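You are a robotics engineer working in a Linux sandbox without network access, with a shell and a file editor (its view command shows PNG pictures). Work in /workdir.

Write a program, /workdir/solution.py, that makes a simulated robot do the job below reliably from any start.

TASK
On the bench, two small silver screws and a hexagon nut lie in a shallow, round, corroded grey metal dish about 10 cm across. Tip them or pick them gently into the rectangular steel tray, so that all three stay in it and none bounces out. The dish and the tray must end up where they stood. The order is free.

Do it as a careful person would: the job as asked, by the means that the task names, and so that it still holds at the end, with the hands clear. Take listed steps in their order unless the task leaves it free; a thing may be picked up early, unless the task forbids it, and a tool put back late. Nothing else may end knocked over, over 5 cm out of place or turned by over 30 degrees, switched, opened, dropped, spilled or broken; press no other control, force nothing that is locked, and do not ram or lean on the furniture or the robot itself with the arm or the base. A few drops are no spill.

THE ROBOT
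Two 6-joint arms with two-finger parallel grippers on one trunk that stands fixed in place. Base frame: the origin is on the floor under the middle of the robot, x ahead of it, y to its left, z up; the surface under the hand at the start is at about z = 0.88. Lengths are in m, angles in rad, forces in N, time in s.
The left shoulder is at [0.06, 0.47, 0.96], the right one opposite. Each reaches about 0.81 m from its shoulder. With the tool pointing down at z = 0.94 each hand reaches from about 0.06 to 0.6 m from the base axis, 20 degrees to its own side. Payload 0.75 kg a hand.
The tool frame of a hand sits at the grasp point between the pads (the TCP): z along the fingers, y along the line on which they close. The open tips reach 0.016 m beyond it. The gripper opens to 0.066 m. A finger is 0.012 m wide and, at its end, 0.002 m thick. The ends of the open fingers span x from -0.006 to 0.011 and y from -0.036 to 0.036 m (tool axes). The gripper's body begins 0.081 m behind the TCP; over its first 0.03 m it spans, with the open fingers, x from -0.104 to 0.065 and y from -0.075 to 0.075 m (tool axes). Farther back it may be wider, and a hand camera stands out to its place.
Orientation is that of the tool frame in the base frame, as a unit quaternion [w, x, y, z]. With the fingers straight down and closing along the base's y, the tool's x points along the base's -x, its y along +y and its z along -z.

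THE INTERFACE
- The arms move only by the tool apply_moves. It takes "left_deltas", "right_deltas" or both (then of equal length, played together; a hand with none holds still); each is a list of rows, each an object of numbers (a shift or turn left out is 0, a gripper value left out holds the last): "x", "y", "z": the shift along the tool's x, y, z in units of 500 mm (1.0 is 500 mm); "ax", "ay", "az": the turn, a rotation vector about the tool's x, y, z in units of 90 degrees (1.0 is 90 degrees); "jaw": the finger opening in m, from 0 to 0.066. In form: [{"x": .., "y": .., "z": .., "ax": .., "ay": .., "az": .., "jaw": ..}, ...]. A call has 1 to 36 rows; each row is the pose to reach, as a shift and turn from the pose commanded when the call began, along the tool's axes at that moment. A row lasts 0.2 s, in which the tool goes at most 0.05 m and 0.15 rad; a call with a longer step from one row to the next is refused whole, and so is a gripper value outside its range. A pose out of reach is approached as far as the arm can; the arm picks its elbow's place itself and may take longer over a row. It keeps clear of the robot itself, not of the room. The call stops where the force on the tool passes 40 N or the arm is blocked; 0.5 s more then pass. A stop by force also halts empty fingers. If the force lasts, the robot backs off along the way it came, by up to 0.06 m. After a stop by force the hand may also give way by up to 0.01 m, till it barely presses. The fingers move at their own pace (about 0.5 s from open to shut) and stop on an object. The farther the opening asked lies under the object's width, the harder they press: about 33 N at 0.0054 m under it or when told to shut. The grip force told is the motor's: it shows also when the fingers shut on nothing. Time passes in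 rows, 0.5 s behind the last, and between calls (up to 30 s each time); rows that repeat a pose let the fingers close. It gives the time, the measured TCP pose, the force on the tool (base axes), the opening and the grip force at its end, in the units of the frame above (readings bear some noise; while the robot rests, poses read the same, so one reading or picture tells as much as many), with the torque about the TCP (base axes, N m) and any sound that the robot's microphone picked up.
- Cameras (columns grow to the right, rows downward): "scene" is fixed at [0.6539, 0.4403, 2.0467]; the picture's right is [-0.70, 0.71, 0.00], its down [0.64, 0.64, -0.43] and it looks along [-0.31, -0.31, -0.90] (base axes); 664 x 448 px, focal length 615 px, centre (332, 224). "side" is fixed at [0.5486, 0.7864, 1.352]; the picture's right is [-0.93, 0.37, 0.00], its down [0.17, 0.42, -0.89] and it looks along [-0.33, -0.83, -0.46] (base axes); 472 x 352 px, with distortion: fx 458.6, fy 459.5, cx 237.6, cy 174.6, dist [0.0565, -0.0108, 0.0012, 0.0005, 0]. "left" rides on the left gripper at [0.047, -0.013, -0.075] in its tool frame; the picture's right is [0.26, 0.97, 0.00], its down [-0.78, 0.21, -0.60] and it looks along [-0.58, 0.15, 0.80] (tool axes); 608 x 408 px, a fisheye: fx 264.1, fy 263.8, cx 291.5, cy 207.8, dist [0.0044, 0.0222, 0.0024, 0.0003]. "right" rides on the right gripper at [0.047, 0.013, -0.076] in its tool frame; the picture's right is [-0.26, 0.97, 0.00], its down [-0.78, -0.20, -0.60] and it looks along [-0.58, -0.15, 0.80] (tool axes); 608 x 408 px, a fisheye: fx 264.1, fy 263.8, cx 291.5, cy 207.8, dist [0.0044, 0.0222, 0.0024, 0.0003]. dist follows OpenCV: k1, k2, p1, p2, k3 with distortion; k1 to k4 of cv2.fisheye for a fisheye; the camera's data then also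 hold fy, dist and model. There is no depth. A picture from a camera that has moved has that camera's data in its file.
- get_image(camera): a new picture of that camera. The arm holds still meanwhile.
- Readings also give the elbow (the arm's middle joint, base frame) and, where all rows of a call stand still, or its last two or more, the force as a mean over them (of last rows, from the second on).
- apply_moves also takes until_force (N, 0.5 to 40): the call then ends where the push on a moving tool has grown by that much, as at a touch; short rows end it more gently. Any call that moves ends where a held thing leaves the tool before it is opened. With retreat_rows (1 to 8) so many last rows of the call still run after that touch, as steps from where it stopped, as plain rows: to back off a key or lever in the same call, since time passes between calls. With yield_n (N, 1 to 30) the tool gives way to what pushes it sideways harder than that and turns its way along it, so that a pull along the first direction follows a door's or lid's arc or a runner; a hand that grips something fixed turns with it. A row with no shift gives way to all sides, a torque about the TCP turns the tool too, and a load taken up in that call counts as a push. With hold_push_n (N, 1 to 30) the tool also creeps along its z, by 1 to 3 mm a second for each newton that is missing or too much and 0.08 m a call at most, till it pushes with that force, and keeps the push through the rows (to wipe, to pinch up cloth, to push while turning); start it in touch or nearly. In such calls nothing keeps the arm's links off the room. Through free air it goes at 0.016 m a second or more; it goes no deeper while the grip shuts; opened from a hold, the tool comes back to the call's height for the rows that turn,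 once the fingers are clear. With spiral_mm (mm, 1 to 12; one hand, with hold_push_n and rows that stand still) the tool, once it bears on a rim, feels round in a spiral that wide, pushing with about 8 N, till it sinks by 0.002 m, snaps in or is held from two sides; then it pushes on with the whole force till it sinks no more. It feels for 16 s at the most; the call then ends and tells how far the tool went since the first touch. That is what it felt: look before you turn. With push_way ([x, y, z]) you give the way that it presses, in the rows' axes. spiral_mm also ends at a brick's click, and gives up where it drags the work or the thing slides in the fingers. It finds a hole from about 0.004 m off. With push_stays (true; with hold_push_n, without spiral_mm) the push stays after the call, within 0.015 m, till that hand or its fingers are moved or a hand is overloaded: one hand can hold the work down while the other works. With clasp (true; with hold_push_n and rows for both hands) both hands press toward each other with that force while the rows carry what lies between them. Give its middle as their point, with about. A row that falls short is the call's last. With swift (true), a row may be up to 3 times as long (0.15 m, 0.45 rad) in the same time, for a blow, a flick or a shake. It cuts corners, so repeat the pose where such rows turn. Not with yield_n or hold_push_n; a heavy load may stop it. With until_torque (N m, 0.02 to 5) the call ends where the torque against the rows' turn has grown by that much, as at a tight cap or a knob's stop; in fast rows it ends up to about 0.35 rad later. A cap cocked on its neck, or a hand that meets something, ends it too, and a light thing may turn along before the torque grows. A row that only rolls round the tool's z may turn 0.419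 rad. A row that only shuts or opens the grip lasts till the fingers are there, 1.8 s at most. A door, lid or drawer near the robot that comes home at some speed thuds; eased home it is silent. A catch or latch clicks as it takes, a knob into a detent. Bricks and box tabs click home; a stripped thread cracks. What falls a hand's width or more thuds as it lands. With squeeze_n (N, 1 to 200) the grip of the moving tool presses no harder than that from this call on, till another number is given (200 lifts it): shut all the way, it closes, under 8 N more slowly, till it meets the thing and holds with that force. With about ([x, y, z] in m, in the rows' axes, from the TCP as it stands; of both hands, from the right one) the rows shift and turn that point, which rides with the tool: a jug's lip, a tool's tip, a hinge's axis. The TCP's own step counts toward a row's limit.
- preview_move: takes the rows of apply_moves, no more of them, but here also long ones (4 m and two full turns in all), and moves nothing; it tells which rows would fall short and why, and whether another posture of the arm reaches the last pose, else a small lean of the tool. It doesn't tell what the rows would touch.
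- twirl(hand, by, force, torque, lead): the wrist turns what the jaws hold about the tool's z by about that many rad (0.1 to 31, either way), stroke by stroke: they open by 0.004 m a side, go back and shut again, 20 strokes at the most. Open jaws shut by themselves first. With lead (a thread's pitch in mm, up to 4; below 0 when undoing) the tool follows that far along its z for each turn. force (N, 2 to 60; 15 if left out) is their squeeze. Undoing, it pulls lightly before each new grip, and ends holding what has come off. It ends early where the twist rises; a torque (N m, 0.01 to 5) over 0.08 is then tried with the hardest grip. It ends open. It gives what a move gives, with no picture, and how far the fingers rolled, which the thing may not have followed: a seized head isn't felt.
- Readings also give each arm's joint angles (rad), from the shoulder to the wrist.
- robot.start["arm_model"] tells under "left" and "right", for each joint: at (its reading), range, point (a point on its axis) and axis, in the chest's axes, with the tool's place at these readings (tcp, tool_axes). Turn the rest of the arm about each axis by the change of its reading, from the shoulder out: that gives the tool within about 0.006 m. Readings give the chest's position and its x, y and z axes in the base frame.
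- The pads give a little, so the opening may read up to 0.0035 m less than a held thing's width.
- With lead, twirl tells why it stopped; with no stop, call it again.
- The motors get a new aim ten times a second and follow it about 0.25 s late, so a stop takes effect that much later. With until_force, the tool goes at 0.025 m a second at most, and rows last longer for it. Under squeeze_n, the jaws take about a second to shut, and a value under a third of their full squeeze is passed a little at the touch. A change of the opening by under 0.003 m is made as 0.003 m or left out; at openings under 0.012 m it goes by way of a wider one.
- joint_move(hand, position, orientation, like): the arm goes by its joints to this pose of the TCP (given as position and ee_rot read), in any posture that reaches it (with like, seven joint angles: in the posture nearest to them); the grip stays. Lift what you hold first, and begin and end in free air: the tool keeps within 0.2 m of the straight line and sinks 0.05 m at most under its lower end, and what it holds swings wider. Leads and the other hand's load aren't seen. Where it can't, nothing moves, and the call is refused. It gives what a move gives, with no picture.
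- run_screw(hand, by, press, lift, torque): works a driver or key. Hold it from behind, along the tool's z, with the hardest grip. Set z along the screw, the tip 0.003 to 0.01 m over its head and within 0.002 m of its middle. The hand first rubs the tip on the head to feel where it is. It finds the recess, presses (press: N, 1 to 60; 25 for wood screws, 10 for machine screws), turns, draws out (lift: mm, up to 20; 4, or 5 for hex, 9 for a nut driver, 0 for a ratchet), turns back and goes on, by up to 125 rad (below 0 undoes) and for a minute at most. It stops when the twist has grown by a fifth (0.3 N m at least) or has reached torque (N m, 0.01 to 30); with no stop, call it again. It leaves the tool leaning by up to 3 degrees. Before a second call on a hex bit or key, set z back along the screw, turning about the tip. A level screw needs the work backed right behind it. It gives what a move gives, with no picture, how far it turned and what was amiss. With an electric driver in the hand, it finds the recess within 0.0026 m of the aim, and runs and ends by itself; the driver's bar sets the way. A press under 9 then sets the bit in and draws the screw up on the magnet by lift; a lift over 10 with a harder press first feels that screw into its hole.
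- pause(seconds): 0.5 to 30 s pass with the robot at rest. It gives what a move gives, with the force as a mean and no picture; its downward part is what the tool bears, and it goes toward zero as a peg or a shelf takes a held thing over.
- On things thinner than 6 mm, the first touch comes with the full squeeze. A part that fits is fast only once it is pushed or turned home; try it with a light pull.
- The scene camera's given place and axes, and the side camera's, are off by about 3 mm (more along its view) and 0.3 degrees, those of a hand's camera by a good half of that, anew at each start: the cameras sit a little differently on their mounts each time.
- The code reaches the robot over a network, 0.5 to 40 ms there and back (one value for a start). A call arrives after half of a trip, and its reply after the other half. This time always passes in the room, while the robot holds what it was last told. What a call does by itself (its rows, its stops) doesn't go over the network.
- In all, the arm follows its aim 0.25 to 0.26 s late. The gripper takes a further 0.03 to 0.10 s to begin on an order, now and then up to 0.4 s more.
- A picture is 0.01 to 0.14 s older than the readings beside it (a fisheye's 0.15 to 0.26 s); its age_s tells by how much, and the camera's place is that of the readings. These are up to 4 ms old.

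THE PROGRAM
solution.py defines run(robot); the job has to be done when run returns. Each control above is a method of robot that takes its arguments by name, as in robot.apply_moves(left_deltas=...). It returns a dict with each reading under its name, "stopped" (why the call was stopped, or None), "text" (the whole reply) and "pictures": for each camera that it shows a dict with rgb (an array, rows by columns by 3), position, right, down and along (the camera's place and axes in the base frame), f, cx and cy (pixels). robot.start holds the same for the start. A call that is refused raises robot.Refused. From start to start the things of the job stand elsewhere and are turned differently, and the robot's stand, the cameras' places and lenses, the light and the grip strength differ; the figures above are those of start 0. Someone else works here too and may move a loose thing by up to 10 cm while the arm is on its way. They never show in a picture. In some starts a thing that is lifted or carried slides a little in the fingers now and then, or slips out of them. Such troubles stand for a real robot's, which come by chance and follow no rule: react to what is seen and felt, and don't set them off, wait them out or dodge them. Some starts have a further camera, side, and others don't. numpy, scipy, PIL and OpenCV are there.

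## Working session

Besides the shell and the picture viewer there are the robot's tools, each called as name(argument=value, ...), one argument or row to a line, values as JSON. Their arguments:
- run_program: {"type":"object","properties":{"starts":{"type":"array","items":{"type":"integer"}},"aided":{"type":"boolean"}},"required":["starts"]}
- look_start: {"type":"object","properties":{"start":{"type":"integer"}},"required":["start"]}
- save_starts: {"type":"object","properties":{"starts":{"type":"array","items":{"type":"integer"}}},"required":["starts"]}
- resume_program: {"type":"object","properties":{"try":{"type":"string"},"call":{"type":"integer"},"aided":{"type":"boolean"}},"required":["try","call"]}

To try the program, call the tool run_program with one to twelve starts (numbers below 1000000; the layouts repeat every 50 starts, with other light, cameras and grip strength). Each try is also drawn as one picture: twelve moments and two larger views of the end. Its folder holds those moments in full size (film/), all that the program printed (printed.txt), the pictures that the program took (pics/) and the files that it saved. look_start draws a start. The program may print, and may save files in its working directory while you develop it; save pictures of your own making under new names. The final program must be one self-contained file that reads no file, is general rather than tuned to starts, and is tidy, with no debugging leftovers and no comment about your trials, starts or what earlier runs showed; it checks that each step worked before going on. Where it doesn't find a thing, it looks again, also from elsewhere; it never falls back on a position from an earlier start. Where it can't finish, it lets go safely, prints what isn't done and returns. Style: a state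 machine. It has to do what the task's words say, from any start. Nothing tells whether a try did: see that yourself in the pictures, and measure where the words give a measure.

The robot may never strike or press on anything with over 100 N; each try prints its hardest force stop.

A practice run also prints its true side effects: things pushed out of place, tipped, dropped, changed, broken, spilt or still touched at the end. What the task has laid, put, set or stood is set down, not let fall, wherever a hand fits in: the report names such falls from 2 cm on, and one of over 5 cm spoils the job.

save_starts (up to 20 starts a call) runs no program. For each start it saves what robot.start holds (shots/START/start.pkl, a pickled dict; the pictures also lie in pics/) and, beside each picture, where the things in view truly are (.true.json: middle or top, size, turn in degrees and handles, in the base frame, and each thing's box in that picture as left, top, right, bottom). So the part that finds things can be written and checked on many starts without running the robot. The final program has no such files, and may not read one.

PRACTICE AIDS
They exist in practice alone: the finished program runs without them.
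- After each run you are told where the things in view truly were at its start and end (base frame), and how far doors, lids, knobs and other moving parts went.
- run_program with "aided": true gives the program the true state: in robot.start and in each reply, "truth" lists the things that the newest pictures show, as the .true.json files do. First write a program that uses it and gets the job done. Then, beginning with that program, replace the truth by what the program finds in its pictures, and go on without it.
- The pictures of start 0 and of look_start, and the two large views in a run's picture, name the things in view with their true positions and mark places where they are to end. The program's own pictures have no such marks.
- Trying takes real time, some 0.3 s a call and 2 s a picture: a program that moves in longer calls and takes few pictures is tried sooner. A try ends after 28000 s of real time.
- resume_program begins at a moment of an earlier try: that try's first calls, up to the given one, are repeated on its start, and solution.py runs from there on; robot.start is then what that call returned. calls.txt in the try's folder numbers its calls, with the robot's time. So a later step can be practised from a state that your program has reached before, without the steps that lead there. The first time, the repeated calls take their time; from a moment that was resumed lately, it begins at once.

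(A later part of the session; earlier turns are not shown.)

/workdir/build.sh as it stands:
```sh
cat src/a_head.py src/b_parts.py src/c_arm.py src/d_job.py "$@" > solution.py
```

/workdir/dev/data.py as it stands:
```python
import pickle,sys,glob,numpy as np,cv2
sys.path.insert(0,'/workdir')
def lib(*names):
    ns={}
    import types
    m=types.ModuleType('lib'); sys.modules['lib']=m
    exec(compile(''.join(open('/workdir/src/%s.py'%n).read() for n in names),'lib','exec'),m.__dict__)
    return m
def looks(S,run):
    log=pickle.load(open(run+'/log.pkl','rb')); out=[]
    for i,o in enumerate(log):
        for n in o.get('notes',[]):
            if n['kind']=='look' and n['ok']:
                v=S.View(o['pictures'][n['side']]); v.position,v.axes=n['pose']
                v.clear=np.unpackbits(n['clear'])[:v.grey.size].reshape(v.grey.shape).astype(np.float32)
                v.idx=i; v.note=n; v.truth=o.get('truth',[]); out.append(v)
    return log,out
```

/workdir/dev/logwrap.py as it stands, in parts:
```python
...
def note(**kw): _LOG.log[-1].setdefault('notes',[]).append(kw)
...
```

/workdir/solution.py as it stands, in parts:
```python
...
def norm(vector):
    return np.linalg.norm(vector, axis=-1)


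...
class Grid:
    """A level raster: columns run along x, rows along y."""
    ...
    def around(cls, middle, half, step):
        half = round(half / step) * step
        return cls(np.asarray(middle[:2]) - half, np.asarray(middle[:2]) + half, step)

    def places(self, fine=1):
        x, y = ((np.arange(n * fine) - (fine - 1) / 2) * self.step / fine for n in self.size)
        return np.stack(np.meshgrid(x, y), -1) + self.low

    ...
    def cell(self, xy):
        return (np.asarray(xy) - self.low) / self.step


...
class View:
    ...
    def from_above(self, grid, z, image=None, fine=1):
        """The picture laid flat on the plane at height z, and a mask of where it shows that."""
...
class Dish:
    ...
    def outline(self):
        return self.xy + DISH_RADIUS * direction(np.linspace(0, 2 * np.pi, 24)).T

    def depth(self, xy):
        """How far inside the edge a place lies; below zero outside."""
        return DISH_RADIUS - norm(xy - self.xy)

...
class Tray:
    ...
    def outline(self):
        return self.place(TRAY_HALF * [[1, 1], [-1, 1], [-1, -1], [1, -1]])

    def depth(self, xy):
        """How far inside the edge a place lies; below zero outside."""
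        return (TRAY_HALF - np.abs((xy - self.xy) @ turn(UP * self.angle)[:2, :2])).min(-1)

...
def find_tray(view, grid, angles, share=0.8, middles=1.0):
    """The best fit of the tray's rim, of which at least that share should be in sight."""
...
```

run_program(
  starts=[174,175,176,177,178,179,180,181,182,183,184,185],
)

```text
start 174: the program ran to its end; ended at 143 s after 74 calls; force stops 0; side effects: none; picture: runs/019_start174/film.png
truly, at the start (base frame, m): loose screw middle [0.437, -0.003, 0.896], turned -90.0 degrees; steel parts tray middle [0.302, 0.188, 0.891], turned -73.0 degrees; loose screw middle [0.418, -0.057, 0.896], turned 129.0 degrees; large nut middle [0.455, -0.04, 0.896], turned -90.0 degrees; corroded end plate middle [0.43, -0.03, 0.886], turned -90.0 degrees; fitted regulator middle [0.591, 0.25, 1.022], turned -90.0 degrees; regulator screw middle [0.601, 0.273, 1.009], turned -90.0 degrees; shaft nut middle [0.615, 0.03, 1.026], turned -70.0 degrees; ribbed pulley middle [0.615, 0.03, 1.017], turned -70.0 degrees; clean alternator middle [0.62, 0.25, 0.956], turned -90.0 degrees; pulley-up alternator middle [0.615, 0.03, 0.956], turned -70.0 degrees; bright rotor middle [0.613, -0.11, 0.929], turned -90.0 degrees; upper right drawer middle [0.391, -0.198, 0.736], slid to 0.0 (shut 0.0, open 0.32); upper middle drawer middle [0.391, 0.327, 0.736], slid to 0.0 (shut 0.0, open 0.32); rusty rotor middle [0.613, -0.23, 0.929], turned -90.0 degrees
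truly, at the end (base frame, m): loose screw middle [0.304, 0.187, 0.888], turned -68.0 degrees; steel parts tray middle [0.302, 0.188, 0.891], turned -73.0 degrees; loose screw middle [0.292, 0.225, 0.888], turned 150.0 degrees; large nut middle [0.314, 0.153, 0.888], turned -65.0 degrees; black screwdriver middle [0.413, 0.694, 0.892], turned -35.0 degrees; sealed white parts bag middle [0.508, 0.663, 0.904]; vice handle middle [0.66, -0.615, 0.942], turned to 2160.0 degrees (shut 0.0, open 6480.0)
truly, parts that move: upper right drawer slides from 0 (shut) to 320 (open) mm: 0 at the start, 0 to 0 on the way, 0 at the end; upper middle drawer slides from 0 (shut) to 320 (open) mm: 0 at the start, 0 to 0 on the way, 0 at the end; vice handle turns from 0 (shut) to 6480 (open) degrees: 2160 at the start, 2160 to 2160 on the way, 2160 at the end; vice jaw slides from 0 (shut) to 90 (open) mm: 30 at the start, 30 to 30 on the way, 30 at the end; lower right drawer slides from 0 (shut) to 320 (open) mm: 0 at the start, 0 to 0 on the way, 0 at the end; lower middle drawer slides from 0 (shut) to 320 (open) mm: 0 at the start, 0 to 0 on the way, 0 at the end
Done: both screws and the nut lie in the tray.

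start 175: the program ran to its end; ended at 147 s after 74 calls; force stops 0; side effects: none; picture: runs/019_start175/film.png
truly, at the start (base frame, m): loose screw middle [0.437, 0.047, 0.896], turned -90.0 degrees; steel parts tray middle [0.416, 0.337, 0.891], turned -71.0 degrees; loose screw middle [0.418, -0.007, 0.896], turned 129.0 degrees; large nut middle [0.455, 0.01, 0.896], turned -90.0 degrees; fitted regulator middle [0.591, 0.3, 1.022], turned -90.0 degrees; regulator screw middle [0.601, 0.276, 1.009], turned -90.0 degrees; corroded end plate middle [0.43, 0.02, 0.886], turned -90.0 degrees; clean alternator middle [0.62, 0.3, 0.956], turned -90.0 degrees; shaft nut middle [0.615, 0.08, 1.026], turned -70.0 degrees; ribbed pulley middle [0.615, 0.08, 1.017], turned -70.0 degrees; pulley-up alternator middle [0.615, 0.08, 0.956], turned -70.0 degrees; upper middle drawer middle [0.391, 0.377, 0.736], slid to 0.0 (shut 0.0, open 0.32); bright rotor middle [0.613, -0.06, 0.929], turned -90.0 degrees; upper right drawer middle [0.391, -0.148, 0.736], slid to 0.0 (shut 0.0, open 0.32); rusty rotor middle [0.613, -0.18, 0.929], turned -90.0 degrees; wire brush middle [0.752, 0.241, 0.903], turned -88.0 degrees
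truly, at the end (base frame, m): loose screw middle [0.407, 0.374, 0.888], turned -72.0 degrees; steel parts tray middle [0.416, 0.337, 0.891], turned -71.0 degrees; loose screw middle [0.416, 0.339, 0.888], turned 176.0 degrees; large nut middle [0.43, 0.304, 0.888], turned -25.0 degrees; black screwdriver middle [0.413, 0.744, 0.892], turned -35.0 degrees; sealed white parts bag middle [0.508, 0.713, 0.904]; vice handle middle [0.66, -0.565, 0.942], turned to 2160.0 degrees (shut 0.0, open 6480.0)
truly, parts that move: upper middle drawer slides from 0 (shut) to 320 (open) mm: 0 at the start, 0 to 0 on the way, 0 at the end; upper right drawer slides from 0 (shut) to 320 (open) mm: 0 at the start, 0 to 0 on the way, 0 at the end; vice handle turns from 0 (shut) to 6480 (open) degrees: 2160 at the start, 2160 to 2160 on the way, 2160 at the end; lower middle drawer slides from 0 (shut) to 320 (open) mm: 0 at the start, 0 to 0 on the way, 0 at the end; lower right drawer slides from 0 (shut) to 320 (open) mm: 0 at the start, 0 to 0 on the way, 0 at the end
Done: both screws and the nut lie in the tray.

start 176: the program ran to its end; ended at 144 s after 76 calls; force stops 0; side effects: none; picture: runs/019_start176/film.png
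truly, at the start (base frame, m): loose screw middle [0.437, -0.003, 0.896], turned -90.0 degrees; steel parts tray middle [0.336, 0.16, 0.891], turned -91.0 degrees; loose screw middle [0.418, -0.057, 0.896], turned 129.0 degrees; large nut middle [0.455, -0.04, 0.896], turned -90.0 degrees; corroded end plate middle [0.43, -0.03, 0.886], turned -90.0 degrees; fitted regulator middle [0.591, 0.25, 1.022], turned -90.0 degrees; shaft nut middle [0.615, 0.03, 1.026], turned -70.0 degrees; ribbed pulley middle [0.615, 0.03, 1.017], turned -70.0 degrees; bright rotor middle [0.613, -0.11, 0.929], turned -90.0 degrees; pulley-up alternator middle [0.615, 0.03, 0.956], turned -70.0 degrees; upper right drawer middle [0.391, -0.198, 0.736], slid to 0.0 (shut 0.0, open 0.32); rusty rotor middle [0.613, -0.23, 0.929], turned -90.0 degrees; clean alternator middle [0.62, 0.25, 0.956], turned -90.0 degrees
truly, at the end (base frame, m): loose screw middle [0.337, 0.163, 0.888], turned -74.0 degrees; steel parts tray middle [0.336, 0.16, 0.891], turned -91.0 degrees; loose screw middle [0.338, 0.199, 0.888], turned 137.0 degrees; large nut middle [0.338, 0.124, 0.888], turned -51.0 degrees; vice handle middle [0.66, -0.615, 0.942], turned to 2160.0 degrees (shut 0.0, open 6480.0)
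truly, parts that move: upper right drawer slides from 0 (shut) to 320 (open) mm: 0 at the start, 0 to 0 on the way, 0 at the end; vice handle turns from 0 (shut) to 6480 (open) degrees: 2160 at the start, 2160 to 2160 on the way, 2160 at the end; vice jaw slides from 0 (shut) to 90 (open) mm: 30 at the start, 30 to 30 on the way, 30 at the end; upper middle drawer slides from 0 (shut) to 320 (open) mm: 0 at the start, 0 to 0 on the way, 0 at the end; lower right drawer slides from 0 (shut) to 320 (open) mm: 0 at the start, 0 to 0 on the way, 0 at the end; lower middle drawer slides from 0 (shut) to 320 (open) mm: 0 at the start, 0 to 0 on the way, 0 at the end
Done: both screws and the nut lie in the tray.

start 177: the program ran to its end; ended at 248 s after 121 calls; force stops 0; side effects: none; picture: runs/019_start177/film.png
truly, at the start (base frame, m): loose screw middle [0.437, -0.003, 0.896], turned -90.0 degrees; steel parts tray middle [0.343, 0.198, 0.891], turned -67.0 degrees; loose screw middle [0.418, -0.057, 0.896], turned 129.0 degrees; large nut middle [0.455, -0.04, 0.896], turned -90.0 degrees; corroded end plate middle [0.43, -0.03, 0.886], turned -90.0 degrees; shaft nut middle [0.615, 0.03, 1.026], turned -70.0 degrees; ribbed pulley middle [0.615, 0.03, 1.017], turned -70.0 degrees; fitted regulator middle [0.591, 0.25, 1.022], turned -90.0 degrees; regulator screw middle [0.601, 0.226, 1.009], turned -90.0 degrees; bright rotor middle [0.613, -0.11, 0.929], turned -90.0 degrees; pulley-up alternator middle [0.615, 0.03, 0.956], turned -70.0 degrees; upper right drawer middle [0.391, -0.198, 0.736], slid to 0.0 (shut 0.0, open 0.32); rusty rotor middle [0.613, -0.23, 0.929], turned -90.0 degrees; clean alternator middle [0.62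, 0.25, 0.956], turned -90.0 degrees
truly, at the end (base frame, m): loose screw middle [0.329, 0.235, 0.888], turned -61.0 degrees; steel parts tray middle [0.343, 0.198, 0.891], turned -67.0 degrees; loose screw middle [0.345, 0.198, 0.888], turned 154.0 degrees; large nut middle [0.359, 0.164, 0.888], turned -45.0 degrees; black screwdriver middle [0.414, 0.694, 0.892], turned -35.0 degrees; sealed white parts bag middle [0.508, 0.663, 0.904]; T-handle wrench middle [0.389, 0.837, 0.887], turned -90.0 degrees; cross-peen hammer middle [0.31, 0.865, 0.894], turned -102.0 degrees; red case latch middle [0.582, 0.824, 0.909], turned to 0.0 degrees (shut 0.0, open 80.0); flat clear wrapper middle [0.544, 0.862, 0.881], its own corners [[0.511, 0.929, 0.881], [0.494, 0.806, 0.88], [0.578, 0.794, 0.881], [0.595, 0.917, 0.881]], 100% lying open; vice handle middle [0.66, -0.616, 0.942], turned to 2160.0 degrees (shut 0.0, open 6480.0)
truly, parts that move: upper right drawer slides from 0 (shut) to 320 (open) mm: 0 at the start, 0 to 0 on the way, 0 at the end; vice handle turns from 0 (shut) to 6480 (open) degrees: 2160 at the start, 2160 to 2160 on the way, 2160 at the end; red case latch turns from 0 (shut) to 80 (open) degrees: 0 at the start, 0 to 0 on the way, 0 at the end; upper middle drawer slides from 0 (shut) to 320 (open) mm: 0 at the start, 0 to 0 on the way, 0 at the end; lower right drawer slides from 0 (shut) to 320 (open) mm: 0 at the start, 0 to 0 on the way, 0 at the end; lower middle drawer slides from 0 (shut) to 320 (open) mm: 0 at the start, 0 to 0 on the way, 0 at the end
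Done: both screws and the nut lie in the tray.

start 178: the program ran to its end; ended at 144 s after 74 calls; force stops 0; side effects: none; picture: runs/019_start178/film.png
truly, at the start (base frame, m): loose screw middle [0.437, -0.003, 0.896], turned -90.0 degrees; steel parts tray middle [0.393, 0.175, 0.891], turned -147.0 degrees; loose screw middle [0.418, -0.057, 0.896], turned 129.0 degrees; large nut middle [0.455, -0.04, 0.896], turned -90.0 degrees; corroded end plate middle [0.43, -0.03, 0.886], turned -90.0 degrees; fitted regulator middle [0.591, 0.25, 1.022], turned -90.0 degrees; shaft nut middle [0.615, 0.03, 1.026], turned -70.0 degrees; ribbed pulley middle [0.615, 0.03, 1.017], turned -70.0 degrees; pulley-up alternator middle [0.615, 0.03, 0.956], turned -70.0 degrees; upper right drawer middle [0.391, -0.198, 0.736], slid to 0.0 (shut 0.0, open 0.32); bright rotor middle [0.613, -0.11, 0.929], turned -90.0 degrees; clean alternator middle [0.62, 0.25, 0.956], turned -90.0 degrees; rusty rotor middle [0.613, -0.23, 0.929], turned -90.0 degrees; upper middle drawer middle [0.391, 0.327, 0.736], slid to 0.0 (shut 0.0, open 0.32)
truly, at the end (base frame, m): loose screw middle [0.36, 0.159, 0.888], turned -34.0 degrees; steel parts tray middle [0.393, 0.175, 0.891], turned -147.0 degrees; loose screw middle [0.395, 0.175, 0.888], turned 175.0 degrees; large nut middle [0.425, 0.195, 0.888], turned -37.0 degrees; black screwdriver middle [0.413, 0.694, 0.892], turned -35.0 degrees; sealed white parts bag middle [0.508, 0.663, 0.904]; T-handle wrench middle [0.389, 0.837, 0.887], turned -90.0 degrees; cross-peen hammer middle [0.31, 0.865, 0.894], turned -102.0 degrees; flat clear wrapper middle [0.544, 0.862, 0.881], its own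 corners [[0.511, 0.929, 0.881], [0.494, 0.806, 0.88], [0.578, 0.794, 0.881], [0.595, 0.918, 0.881]], 100% lying open; vice handle middle [0.66, -0.615, 0.942], turned to 2160.0 degrees (shut 0.0, open 6480.0); vice jaw middle [0.66, -0.528, 0.958], slid to 0.03 (shut 0.0, open 0.09)
truly, parts that move: upper right drawer slides from 0 (shut) to 320 (open) mm: 0 at the start, 0 to 0 on the way, 0 at the end; upper middle drawer slides from 0 (shut) to 320 (open) mm: 0 at the start, 0 to 0 on the way, 0 at the end; vice handle turns from 0 (shut) to 6480 (open) degrees: 2160 at the start, 2160 to 2160 on the way, 2160 at the end; vice jaw slides from 0 (shut) to 90 (open) mm: 30 at the start, 30 to 30 on the way, 30 at the end; lower right drawer slides from 0 (shut) to 320 (open) mm: 0 at the start, 0 to 0 on the way, 0 at the end; lower middle drawer slides from 0 (shut) to 320 (open) mm: 0 at the start, 0 to 0 on the way, 0 at the end
Done: both screws and the nut lie in the tray.

start 179: the program ran to its end; ended at 149 s after 75 calls; force stops 0; side effects: none; picture: runs/019_start179/film.png
truly, at the start (base frame, m): loose screw middle [0.487, 0.047, 0.896], turned -90.0 degrees; steel parts tray middle [0.42, 0.306, 0.891], turned 136.0 degrees; loose screw middle [0.468, -0.007, 0.896], turned 129.0 degrees; large nut middle [0.505, 0.01, 0.896], turned -90.0 degrees; corroded end plate middle [0.48, 0.02, 0.886], turned -90.0 degrees; fitted regulator middle [0.641, 0.3, 1.022], turned -90.0 degrees; regulator screw middle [0.651, 0.276, 1.009], turned -90.0 degrees; shaft nut middle [0.665, 0.08, 1.026], turned -70.0 degrees; regulator screw middle [0.651, 0.323, 1.009], turned -90.0 degrees; ribbed pulley middle [0.665,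 0.08, 1.017], turned -70.0 degrees; upper right drawer middle [0.441, -0.148, 0.736], slid to 0.0 (shut 0.0, open 0.32); pulley-up alternator middle [0.665, 0.08, 0.956], turned -70.0 degrees; clean alternator middle [0.67, 0.3, 0.956], turned -90.0 degrees; bright rotor middle [0.663, -0.06, 0.929], turned -90.0 degrees; upper middle drawer middle [0.441, 0.377, 0.736], slid to 0.0 (shut 0.0, open 0.32); rusty rotor middle [0.663, -0.18, 0.929], turned -90.0 degrees
truly, at the end (base frame, m): loose screw middle [0.418, 0.306, 0.888], turned -44.0 degrees; steel parts tray middle [0.42, 0.306, 0.891], turned 136.0 degrees; loose screw middle [0.395, 0.331, 0.888], turned 174.0 degrees; large nut middle [0.448, 0.283, 0.888], turned -86.0 degrees; black screwdriver middle [0.464, 0.744, 0.892], turned -35.0 degrees; sealed white parts bag middle [0.558, 0.713, 0.904]; T-handle wrench middle [0.439, 0.887, 0.887], turned -90.0 degrees
truly, parts that move: upper right drawer slides from 0 (shut) to 320 (open) mm: 0 at the start, 0 to 0 on the way, 0 at the end; upper middle drawer slides from 0 (shut) to 320 (open) mm: 0 at the start, 0 to 0 on the way, 0 at the end; lower middle drawer slides from 0 (shut) to 320 (open) mm: 0 at the start, 0 to 0 on the way, 0 at the end; lower right drawer slides from 0 (shut) to 320 (open) mm: 0 at the start, 0 to 0 on the way, 0 at the end
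Done: both screws and the nut lie in the tray.

start 180: the program ran to its end; ended at 146 s after 74 calls; force stops 0; side effects: none; picture: runs/019_start180/film.png
truly, at the start (base frame, m): loose screw middle [0.437, -0.003, 0.896], turned -90.0 degrees; steel parts tray middle [0.394, 0.236, 0.891], turned -160.0 degrees; loose screw middle [0.418, -0.057, 0.896], turned 129.0 degrees; large nut middle [0.455, -0.04, 0.896], turned -90.0 degrees; corroded end plate middle [0.43, -0.03, 0.886], turned -90.0 degrees; fitted regulator middle [0.591, 0.25, 1.022], turned -90.0 degrees; regulator screw middle [0.601, 0.226, 1.009], turned -90.0 degrees; shaft nut middle [0.615, 0.03, 1.026], turned -70.0 degrees; ribbed pulley middle [0.615, 0.03, 1.017], turned -70.0 degrees; pulley-up alternator middle [0.615, 0.03, 0.956], turned -70.0 degrees; upper right drawer middle [0.391, -0.198, 0.736], slid to 0.0 (shut 0.0, open 0.32); bright rotor middle [0.613, -0.11, 0.929], turned -90.0 degrees; clean alternator middle [0.62, 0.25, 0.956], turned -90.0 degrees; rusty rotor middle [0.613, -0.23, 0.929], turned -90.0 degrees; upper middle drawer middle [0.391, 0.327, 0.736], slid to 0.0 (shut 0.0, open 0.32)
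truly, at the end (base frame, m): loose screw middle [0.358, 0.225, 0.888], turned -26.0 degrees; steel parts tray middle [0.394, 0.236, 0.891], turned -160.0 degrees; loose screw middle [0.394, 0.237, 0.888], turned 163.0 degrees; large nut middle [0.428, 0.251, 0.888], turned -31.0 degrees; black screwdriver middle [0.414, 0.694, 0.892], turned -35.0 degrees; sealed white parts bag middle [0.508, 0.663, 0.904]; T-handle wrench middle [0.389, 0.837, 0.887], turned -90.0 degrees; cross-peen hammer middle [0.31, 0.865, 0.894], turned -102.0 degrees; flat clear wrapper middle [0.544, 0.862, 0.881], its own corners [[0.511, 0.929, 0.881], [0.494, 0.806, 0.88], [0.578, 0.794, 0.881], [0.595, 0.917, 0.881]], 100% lying open; vice handle middle [0.66, -0.616, 0.942], turned to 2160.0 degrees (shut 0.0, open 6480.0)
truly, parts that move: upper right drawer slides from 0 (shut) to 320 (open) mm: 0 at the start, 0 to 0 on the way, 0 at the end; upper middle drawer slides from 0 (shut) to 320 (open) mm: 0 at the start, 0 to 0 on the way, 0 at the end; vice handle turns from 0 (shut) to 6480 (open) degrees: 2160 at the start, 2160 to 2160 on the way, 2160 at the end; vice jaw slides from 0 (shut) to 90 (open) mm: 30 at the start, 30 to 30 on the way, 30 at the end; lower right drawer slides from 0 (shut) to 320 (open) mm: 0 at the start, 0 to 0 on the way, 0 at the end; lower middle drawer slides from 0 (shut) to 320 (open) mm: 0 at the start, 0 to 0 on the way, 0 at the end
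Done: both screws and the nut lie in the tray.

start 181: the program ran to its end; ended at 147 s after 74 calls; force stops 0; side effects: none; picture: runs/019_start181/film.png
truly, at the start (base frame, m): loose screw middle [0.487, -0.003, 0.896], turned -90.0 degrees; steel parts tray middle [0.405, 0.227, 0.891], turned 5.0 degrees; loose screw middle [0.468, -0.057, 0.896], turned 129.0 degrees; large nut middle [0.505, -0.04, 0.896], turned -90.0 degrees; corroded end plate middle [0.48, -0.03, 0.886], turned -90.0 degrees; fitted regulator middle [0.641, 0.25, 1.022], turned -90.0 degrees; regulator screw middle [0.651, 0.226, 1.009], turned -90.0 degrees; shaft nut middle [0.665, 0.03, 1.026], turned -70.0 degrees; ribbed pulley middle [0.665, 0.03, 1.017], turned -70.0 degrees; regulator screw middle [0.651, 0.273, 1.009], turned -90.0 degrees; pulley-up alternator middle [0.665, 0.03, 0.956], turned -70.0 degrees; upper right drawer middle [0.441, -0.198, 0.736], slid to 0.0 (shut 0.0, open 0.32); bright rotor middle [0.663, -0.11, 0.929], turned -90.0 degrees
truly, at the end (base frame, m): loose screw middle [0.367, 0.225, 0.888], turned -44.0 degrees; steel parts tray middle [0.405, 0.227, 0.891], turned 5.0 degrees; loose screw middle [0.403, 0.229, 0.888], turned 161.0 degrees; large nut middle [0.441, 0.231, 0.888], turned -77.0 degrees
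truly, parts that move: upper right drawer slides from 0 (shut) to 320 (open) mm: 0 at the start, 0 to 0 on the way, 0 at the end; upper middle drawer slides from 0 (shut) to 320 (open) mm: 0 at the start, 0 to 0 on the way, 0 at the end; lower middle drawer slides from 0 (shut) to 320 (open) mm: 0 at the start, 0 to 0 on the way, 0 at the end; lower right drawer slides from 0 (shut) to 320 (open) mm: 0 at the start, 0 to 0 on the way, 0 at the end
Done: both screws and the nut lie in the tray.

start 182: the program ran to its end; ended at 139 s after 74 calls; force stops 0; side effects: none; picture: runs/019_start182/film.png
truly, at the start (base frame, m): loose screw middle [0.437, -0.003, 0.896], turned -90.0 degrees; steel parts tray middle [0.381, 0.196, 0.891], turned -56.0 degrees; loose screw middle [0.418, -0.057, 0.896], turned 129.0 degrees; large nut middle [0.455, -0.04, 0.896], turned -90.0 degrees; corroded end plate middle [0.43, -0.03, 0.886], turned -90.0 degrees; fitted regulator middle [0.591, 0.25, 1.022], turned -90.0 degrees; clean alternator middle [0.62, 0.25, 0.956], turned -90.0 degrees; shaft nut middle [0.615, 0.03, 1.026], turned -70.0 degrees; ribbed pulley middle [0.615, 0.03, 1.017], turned -70.0 degrees; pulley-up alternator middle [0.615, 0.03, 0.956], turned -70.0 degrees; upper middle drawer middle [0.391, 0.327, 0.736], slid to 0.0 (shut 0.0, open 0.32); bright rotor middle [0.613, -0.11, 0.929], turned -90.0 degrees; upper right drawer middle [0.391, -0.198, 0.736], slid to 0.0 (shut 0.0, open 0.32); rusty rotor middle [0.613, -0.23, 0.929], turned -90.0 degrees
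truly, at the end (base frame, m): loose screw middle [0.404, 0.166, 0.888], turned -66.0 degrees; steel parts tray middle [0.381, 0.197, 0.891], turned -56.0 degrees; loose screw middle [0.383, 0.196, 0.888], turned 155.0 degrees; large nut middle [0.36, 0.228, 0.888], turned -54.0 degrees; black screwdriver middle [0.414, 0.694, 0.892], turned -35.0 degrees; sealed white parts bag middle [0.508, 0.663, 0.904]; T-handle wrench middle [0.389, 0.837, 0.887], turned -90.0 degrees; cross-peen hammer middle [0.31, 0.865, 0.894], turned -102.0 degrees; red case latch middle [0.582, 0.824, 0.909], turned to 0.0 degrees (shut 0.0, open 80.0); flat clear wrapper middle [0.544, 0.862, 0.881], its own corners [[0.511, 0.929, 0.881], [0.494, 0.806, 0.88], [0.578, 0.794, 0.881], [0.595, 0.917, 0.881]], 100% lying open; vice handle middle [0.66, -0.616, 0.942], turned to 2160.0 degrees (shut 0.0, open 6480.0); vice jaw middle [0.66, -0.528, 0.958], slid to 0.03 (shut 0.0, open 0.09)
truly, parts that move: upper middle drawer slides from 0 (shut) to 320 (open) mm: 0 at the start, 0 to 0 on the way, 0 at the end; upper right drawer slides from 0 (shut) to 320 (open) mm: 0 at the start, 0 to 0 on the way, 0 at the end; vice handle turns from 0 (shut) to 6480 (open) degrees: 2160 at the start, 2160 to 2160 on the way, 2160 at the end; vice jaw slides from 0 (shut) to 90 (open) mm: 30 at the start, 30 to 30 on the way, 30 at the end; red case latch turns from 0 (shut) to 80 (open) degrees: 0 at the start, 0 to 0 on the way, 0 at the end; lower right drawer slides from 0 (shut) to 320 (open) mm: 0 at the start, 0 to 0 on the way, 0 at the end; lower middle drawer slides from 0 (shut) to 320 (open) mm: 0 at the start, 0 to 0 on the way, 0 at the end
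Done: both screws and the nut lie in the tray.

start 183: the program ran to its end; ended at 140 s after 74 calls; force stops 0; side effects: none; picture: runs/019_start183/film.png
truly, at the start (base frame, m): loose screw middle [0.437, -0.003, 0.896], turned -90.0 degrees; steel parts tray middle [0.396, 0.132, 0.891], turned -33.0 degrees; loose screw middle [0.418, -0.057, 0.896], turned 129.0 degrees; large nut middle [0.455, -0.04, 0.896], turned -90.0 degrees; corroded end plate middle [0.43, -0.03, 0.886], turned -90.0 degrees; fitted regulator middle [0.591, 0.25, 1.022], turned -90.0 degrees; shaft nut middle [0.615, 0.03, 1.026], turned -70.0 degrees; ribbed pulley middle [0.615, 0.03, 1.017], turned -70.0 degrees; bright rotor middle [0.613, -0.11, 0.929], turned -90.0 degrees; pulley-up alternator middle [0.615, 0.03, 0.956], turned -70.0 degrees; upper right drawer middle [0.391, -0.198, 0.736], slid to 0.0 (shut 0.0, open 0.32); clean alternator middle [0.62, 0.25, 0.956], turned -90.0 degrees; rusty rotor middle [0.613, -0.23, 0.929], turned -90.0 degrees; upper middle drawer middle [0.391, 0.327, 0.736], slid to 0.0 (shut 0.0, open 0.32)
truly, at the end (base frame, m): loose screw middle [0.427, 0.113, 0.888], turned -68.0 degrees; steel parts tray middle [0.396, 0.132, 0.891], turned -33.0 degrees; loose screw middle [0.395, 0.133, 0.888], turned 153.0 degrees; large nut middle [0.366, 0.152, 0.888], turned -46.0 degrees; black screwdriver middle [0.414, 0.694, 0.892], turned -35.0 degrees; sealed white parts bag middle [0.508, 0.663, 0.904]; T-handle wrench middle [0.389, 0.837, 0.887], turned -90.0 degrees; cross-peen hammer middle [0.31, 0.865, 0.894], turned -102.0 degrees; red case latch middle [0.582, 0.824, 0.909], turned to 0.0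 degrees (shut 0.0, open 80.0); flat clear wrapper middle [0.544, 0.862, 0.881], its own corners [[0.511, 0.929, 0.881], [0.494, 0.806, 0.88], [0.578, 0.794, 0.881], [0.595, 0.917, 0.881]], 100% lying open; vice handle middle [0.66, -0.616, 0.942], turned to 2160.0 degrees (shut 0.0, open 6480.0); vice jaw middle [0.66, -0.528, 0.958], slid to 0.03 (shut 0.0, open 0.09)
truly, parts that move: upper right drawer slides from 0 (shut) to 320 (open) mm: 0 at the start, 0 to 0 on the way, 0 at the end; upper middle drawer slides from 0 (shut) to 320 (open) mm: 0 at the start, 0 to 0 on the way, 0 at the end; vice handle turns from 0 (shut) to 6480 (open) degrees: 2160 at the start, 2160 to 2160 on the way, 2160 at the end; vice jaw slides from 0 (shut) to 90 (open) mm: 30 at the start, 30 to 30 on the way, 30 at the end; red case latch turns from 0 (shut) to 80 (open) degrees: 0 at the start, 0 to 0 on the way, 0 at the end; lower right drawer slides from 0 (shut) to 320 (open) mm: 0 at the start, 0 to 0 on the way, 0 at the end; lower middle drawer slides from 0 (shut) to 320 (open) mm: 0 at the start, 0 to 0 on the way, 0 at the end
Done: both screws and the nut lie in the tray.

start 184: the program ran to its end; ended at 151 s after 78 calls; force stops 0; side effects: none; picture: runs/019_start184/film.png
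truly, at the start (base frame, m): loose screw middle [0.487, -0.003, 0.896], turned -90.0 degrees; steel parts tray middle [0.409, 0.254, 0.891], turned 157.0 degrees; loose screw middle [0.468, -0.057, 0.896], turned 129.0 degrees; large nut middle [0.505, -0.04, 0.896], turned -90.0 degrees; corroded end plate middle [0.48, -0.03, 0.886], turned -90.0 degrees; fitted regulator middle [0.641, 0.25, 1.022], turned -90.0 degrees; upper right drawer middle [0.441, -0.198, 0.736], slid to 0.0 (shut 0.0, open 0.32); regulator screw middle [0.651, 0.226, 1.009], turned -90.0 degrees; shaft nut middle [0.665, 0.03, 1.026], turned -70.0 degrees; ribbed pulley middle [0.665, 0.03, 1.017], turned -70.0 degrees; regulator screw middle [0.651, 0.273, 1.009], turned -90.0 degrees; pulley-up alternator middle [0.665, 0.03, 0.956], turned -70.0 degrees; bright rotor middle [0.663, -0.11, 0.929], turned -90.0 degrees; clean alternator middle [0.67, 0.25, 0.956], turned -90.0 degrees; upper middle drawer middle [0.441, 0.327, 0.736], slid to 0.0 (shut 0.0, open 0.32); rusty rotor middle [0.663, -0.23, 0.929], turned -90.0 degrees
truly, at the end (base frame, m): loose screw middle [0.408, 0.254, 0.888], turned -53.0 degrees; steel parts tray middle [0.409, 0.254, 0.891], turned 157.0 degrees; loose screw middle [0.442, 0.237, 0.888], turned 172.0 degrees; large nut middle [0.374, 0.268, 0.888], turned -77.0 degrees; black screwdriver middle [0.463, 0.694, 0.892], turned -35.0 degrees; T-handle wrench middle [0.439, 0.837, 0.887], turned -90.0 degrees; sealed white parts bag middle [0.558, 0.663, 0.904]; cross-peen hammer middle [0.36, 0.865, 0.894], turned -102.0 degrees
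truly, parts that move: upper right drawer slides from 0 (shut) to 320 (open) mm: 0 at the start, 0 to 0 on the way, 0 at the end; upper middle drawer slides from 0 (shut) to 320 (open) mm: 0 at the start, 0 to 0 on the way, 0 at the end; lower middle drawer slides from 0 (shut) to 320 (open) mm: 0 at the start, 0 to 0 on the way, 0 at the end; lower right drawer slides from 0 (shut) to 320 (open) mm: 0 at the start, 0 to 0 on the way, 0 at the end
Done: both screws and the nut lie in the tray.

start 185: the program ran to its end; ended at 145 s after 74 calls; force stops 0; side effects: none; picture: runs/019_start185/film.png
truly, at the start (base frame, m): loose screw middle [0.437, 0.047, 0.896], turned -90.0 degrees; steel parts tray middle [0.359, 0.268, 0.891], turned -32.0 degrees; loose screw middle [0.418, -0.007, 0.896], turned 129.0 degrees; large nut middle [0.455, 0.01, 0.896], turned -90.0 degrees; fitted regulator middle [0.591, 0.3, 1.022], turned -90.0 degrees; regulator screw middle [0.601, 0.276, 1.009], turned -90.0 degrees; corroded end plate middle [0.43, 0.02, 0.886], turned -90.0 degrees; shaft nut middle [0.615, 0.08, 1.026], turned -70.0 degrees; clean alternator middle [0.62, 0.3, 0.956], turned -90.0 degrees; ribbed pulley middle [0.615, 0.08, 1.017], turned -70.0 degrees; pulley-up alternator middle [0.615, 0.08, 0.956], turned -70.0 degrees; bright rotor middle [0.613, -0.06, 0.929], turned -90.0 degrees; upper right drawer middle [0.391, -0.148, 0.736], slid to 0.0 (shut 0.0, open 0.32); upper middle drawer middle [0.391, 0.377, 0.736], slid to 0.0 (shut 0.0, open 0.32); rusty rotor middle [0.613, -0.18, 0.929], turned -90.0 degrees; wire brush middle [0.752, 0.241, 0.903], turned -88.0 degrees
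truly, at the end (base frame, m): loose screw middle [0.357, 0.269, 0.888], turned -55.0 degrees; steel parts tray middle [0.358, 0.267, 0.891], turned -31.0 degrees; loose screw middle [0.388, 0.25, 0.888], turned 166.0 degrees; large nut middle [0.328, 0.289, 0.888], turned -33.0 degrees; vice handle middle [0.66, -0.566, 0.942], turned to 2160.0 degrees (shut 0.0, open 6480.0)
truly, parts that move: upper right drawer slides from 0 (shut) to 320 (open) mm: 0 at the start, 0 to 0 on the way, 0 at the end; upper middle drawer slides from 0 (shut) to 320 (open) mm: 0 at the start, 0 to 0 on the way, 0 at the end; vice handle turns from 0 (shut) to 6480 (open) degrees: 2160 at the start, 2160 to 2160 on the way, 2160 at the end; red case latch turns from 0 (shut) to 80 (open) degrees: 0 at the start, 0 to 0 on the way, 0 at the end; lower right drawer slides from 0 (shut) to 320 (open) mm: 0 at the start, 0 to 0 on the way, 0 at the end; lower middle drawer slides from 0 (shut) to 320 (open) mm: 0 at the start, 0 to 0 on the way, 0 at the end
Done: both screws and the nut lie in the tray.
```

```bash
cd /workdir && cp solution.py old/solution_019.py && sh build.sh dev/logwrap.py
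```

```text
(no output)
```

run_program(
  starts=[172,177],
  aided=true,
)

```text
start 172: the program ran to its end; ended at 134 s after 74 calls; force stops 0; side effects: none; picture: runs/020_start172/film.png
truly, at the start (base frame, m): loose screw middle [0.437, -0.003, 0.896], turned -90.0 degrees; steel parts tray middle [0.382, 0.136, 0.891], turned 0.0 degrees; loose screw middle [0.418, -0.057, 0.896], turned 129.0 degrees; large nut middle [0.455, -0.04, 0.896], turned -90.0 degrees; corroded end plate middle [0.43, -0.03, 0.886], turned -90.0 degrees; fitted regulator middle [0.591, 0.25, 1.022], turned -90.0 degrees; shaft nut middle [0.615, 0.03, 1.026], turned -70.0 degrees; ribbed pulley middle [0.615, 0.03, 1.017], turned -70.0 degrees; clean alternator middle [0.62, 0.25, 0.956], turned -90.0 degrees; pulley-up alternator middle [0.615, 0.03, 0.956], turned -70.0 degrees; bright rotor middle [0.613, -0.11, 0.929], turned -90.0 degrees; upper right drawer middle [0.391, -0.198, 0.736], slid to 0.0 (shut 0.0, open 0.32); upper middle drawer middle [0.391, 0.327, 0.736], slid to 0.0 (shut 0.0, open 0.32); rusty rotor middle [0.613, -0.23, 0.929], turned -90.0 degrees
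truly, at the end (base frame, m): loose screw middle [0.344, 0.139, 0.888], turned -36.0 degrees; steel parts tray middle [0.381, 0.137, 0.891], turned 0.0 degrees; loose screw middle [0.382, 0.138, 0.888], turned 151.0 degrees; large nut middle [0.417, 0.138, 0.888], turned -43.0 degrees; black screwdriver middle [0.414, 0.694, 0.892], turned -35.0 degrees; sealed white parts bag middle [0.508, 0.663, 0.904]; T-handle wrench middle [0.389, 0.837, 0.887], turned -90.0 degrees; cross-peen hammer middle [0.31, 0.865, 0.894], turned -102.0 degrees; flat clear wrapper middle [0.544, 0.862, 0.881], its own corners [[0.511, 0.929, 0.881], [0.494, 0.806, 0.88], [0.578, 0.794, 0.881], [0.595, 0.917, 0.881]], 100% lying open; vice handle middle [0.66, -0.616, 0.942], turned to 2160.0 degrees (shut 0.0, open 6480.0)
truly, parts that move: upper right drawer slides from 0 (shut) to 320 (open) mm: 0 at the start, 0 to 0 on the way, 0 at the end; upper middle drawer slides from 0 (shut) to 320 (open) mm: 0 at the start, 0 to 0 on the way, 0 at the end; vice handle turns from 0 (shut) to 6480 (open) degrees: 2160 at the start, 2160 to 2160 on the way, 2160 at the end; vice jaw slides from 0 (shut) to 90 (open) mm: 30 at the start, 30 to 30 on the way, 30 at the end; lower right drawer slides from 0 (shut) to 320 (open) mm: 0 at the start, 0 to 0 on the way, 0 at the end; lower middle drawer slides from 0 (shut) to 320 (open) mm: 0 at the start, 0 to 0 on the way, 0 at the end
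Done: both screws and the nut lie in the tray.

start 177: the program ran to its end; ended at 140 s after 74 calls; force stops 0; side effects: none; picture: runs/020_start177/film.png
truly, at the start (base frame, m): loose screw middle [0.437, -0.003, 0.896], turned -90.0 degrees; steel parts tray middle [0.343, 0.198, 0.891], turned -67.0 degrees; loose screw middle [0.418, -0.057, 0.896], turned 129.0 degrees; large nut middle [0.455, -0.04, 0.896], turned -90.0 degrees; corroded end plate middle [0.43, -0.03, 0.886], turned -90.0 degrees; shaft nut middle [0.615, 0.03, 1.026], turned -70.0 degrees; ribbed pulley middle [0.615, 0.03, 1.017], turned -70.0 degrees; fitted regulator middle [0.591, 0.25, 1.022], turned -90.0 degrees; regulator screw middle [0.601, 0.226, 1.009], turned -90.0 degrees; bright rotor middle [0.613, -0.11, 0.929], turned -90.0 degrees; pulley-up alternator middle [0.615, 0.03, 0.956], turned -70.0 degrees; upper right drawer middle [0.391, -0.198, 0.736], slid to 0.0 (shut 0.0, open 0.32); rusty rotor middle [0.613, -0.23, 0.929], turned -90.0 degrees; clean alternator middle [0.62, 0.25, 0.956], turned -90.0 degrees
truly, at the end (base frame, m): loose screw middle [0.33, 0.235, 0.888], turned -61.0 degrees; steel parts tray middle [0.343, 0.198, 0.891], turned -67.0 degrees; loose screw middle [0.345, 0.2, 0.888], turned 159.0 degrees; large nut middle [0.36, 0.164, 0.888], turned -60.0 degrees; black screwdriver middle [0.414, 0.694, 0.892], turned -35.0 degrees; sealed white parts bag middle [0.508, 0.663, 0.904]; T-handle wrench middle [0.389, 0.837, 0.887], turned -90.0 degrees; cross-peen hammer middle [0.31, 0.865, 0.894], turned -102.0 degrees; red case latch middle [0.582, 0.824, 0.909], turned to 0.0 degrees (shut 0.0, open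 80.0); flat clear wrapper middle [0.544, 0.862, 0.881], its own corners [[0.511, 0.929, 0.881], [0.494, 0.806, 0.88], [0.578, 0.794, 0.881], [0.595, 0.917, 0.881]], 100% lying open; vice handle middle [0.66, -0.616, 0.942], turned to 2160.0 degrees (shut 0.0, open 6480.0)
truly, parts that move: upper right drawer slides from 0 (shut) to 320 (open) mm: 0 at the start, 0 to 0 on the way, 0 at the end; vice handle turns from 0 (shut) to 6480 (open) degrees: 2160 at the start, 2160 to 2160 on the way, 2160 at the end; red case latch turns from 0 (shut) to 80 (open) degrees: 0 at the start, 0 to 0 on the way, 0 at the end; upper middle drawer slides from 0 (shut) to 320 (open) mm: 0 at the start, 0 to 0 on the way, 0 at the end; lower right drawer slides from 0 (shut) to 320 (open) mm: 0 at the start, 0 to 0 on the way, 0 at the end; lower middle drawer slides from 0 (shut) to 320 (open) mm: 0 at the start, 0 to 0 on the way, 0 at the end
Done: both screws and the nut lie in the tray.
```

```bash
cd /workdir && cp old/solution_019.py solution.py; for r in runs/020*; do grep -v lowered $r/out.txt | cut -c1-90 | grep -n -B1 -A2 "carry -> carry\|FAILED"; done; python - <<'E'
import sys; sys.path.insert(0,'/workdir/dev')
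from data import *
S=lib('a_head','b_parts'); ims=[]
for run in sorted(glob.glob('runs/020*')):
    log,vs=looks(S,run)
    names={i:n['name'] for i,o in enumerate(log) for n in o.get('notes',[]) if n['kind']=='state'}
    for v in vs:
        if names.get(v.idx)!='carry': continue
        (_,D,_),(_,T,an)=v.note['raised']; B=S.Tray(T,an)
        if B.depth(v.note['place'][:2])<0: continue
        g=S.Grid.around(B.xy,.16,.0015); dist=np.linalg.norm(g.places()-B.xy,axis=-1); A=an+np.radians([-3,0,3])
        h,a=(S.find_tray(v,g,A,.25,dist<r) for r in(.006,.08)); print(run,v.idx,'%.2f %.2f'%(h.score,a.score),(1000*(a.xy-T)).round())
        if h.score<max(.55,a.score-.09):
            g=S.Grid.around(T,.13,.0006); f,s=v.from_above(g,.902,v.rgb.astype(np.float32)); im=np.ascontiguousarray((f[...,::-1]*(.5+.5*s[...,None])).astype(np.uint8))
            for t,c in((h,(0,255,0)),(a,(0,0,255))): cv2.polylines(im,[g.cell(t.outline()).round().astype(np.int32)],True,c,1)
            ims.append(im)
if ims: cv2.imwrite('/tmp/a.png',np.hstack(ims))
E
```

```text
runs/020_start172 21 0.68 0.76 [-30.   0.]
runs/020_start172 42 0.67 0.67 [0. 0.]
runs/020_start172 63 0.70 0.70 [-2. -2.]
runs/020_start177 21 0.60 0.60 [-2. -2.]
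runs/020_start177 42 0.74 0.74 [-2.  2.]
runs/020_start177 63 0.68 0.68 [0. 0.]
```

View /tmp/a.png

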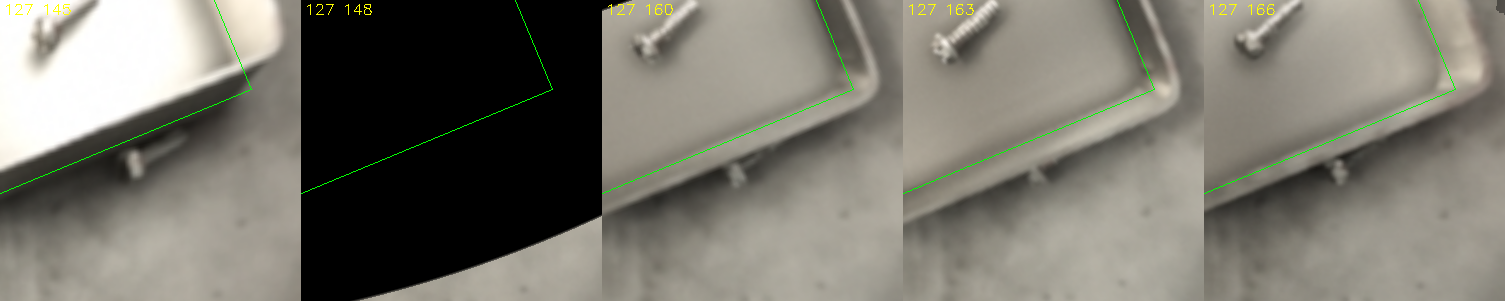

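```bash
cd /workdir && md5sum solution.py old/solution_019.py && wc -l solution.py && python3 -c "import ast;ast.parse(open('solution.py').read());print('ok')" && grep -n -i -E "truth|open\(|pickle|imwrite|start [0-9]" solution.py | head
```

```text
264fa38ca521093ac75ea28aba850a6a  solution.py
264fa38ca521093ac75ea28aba850a6a  old/solution_019.py
1426 solution.py
ok
245:    SPREAD = np.array([0.008] * 3 + [0.07] * 3)    # how far readings lie from the truth
```

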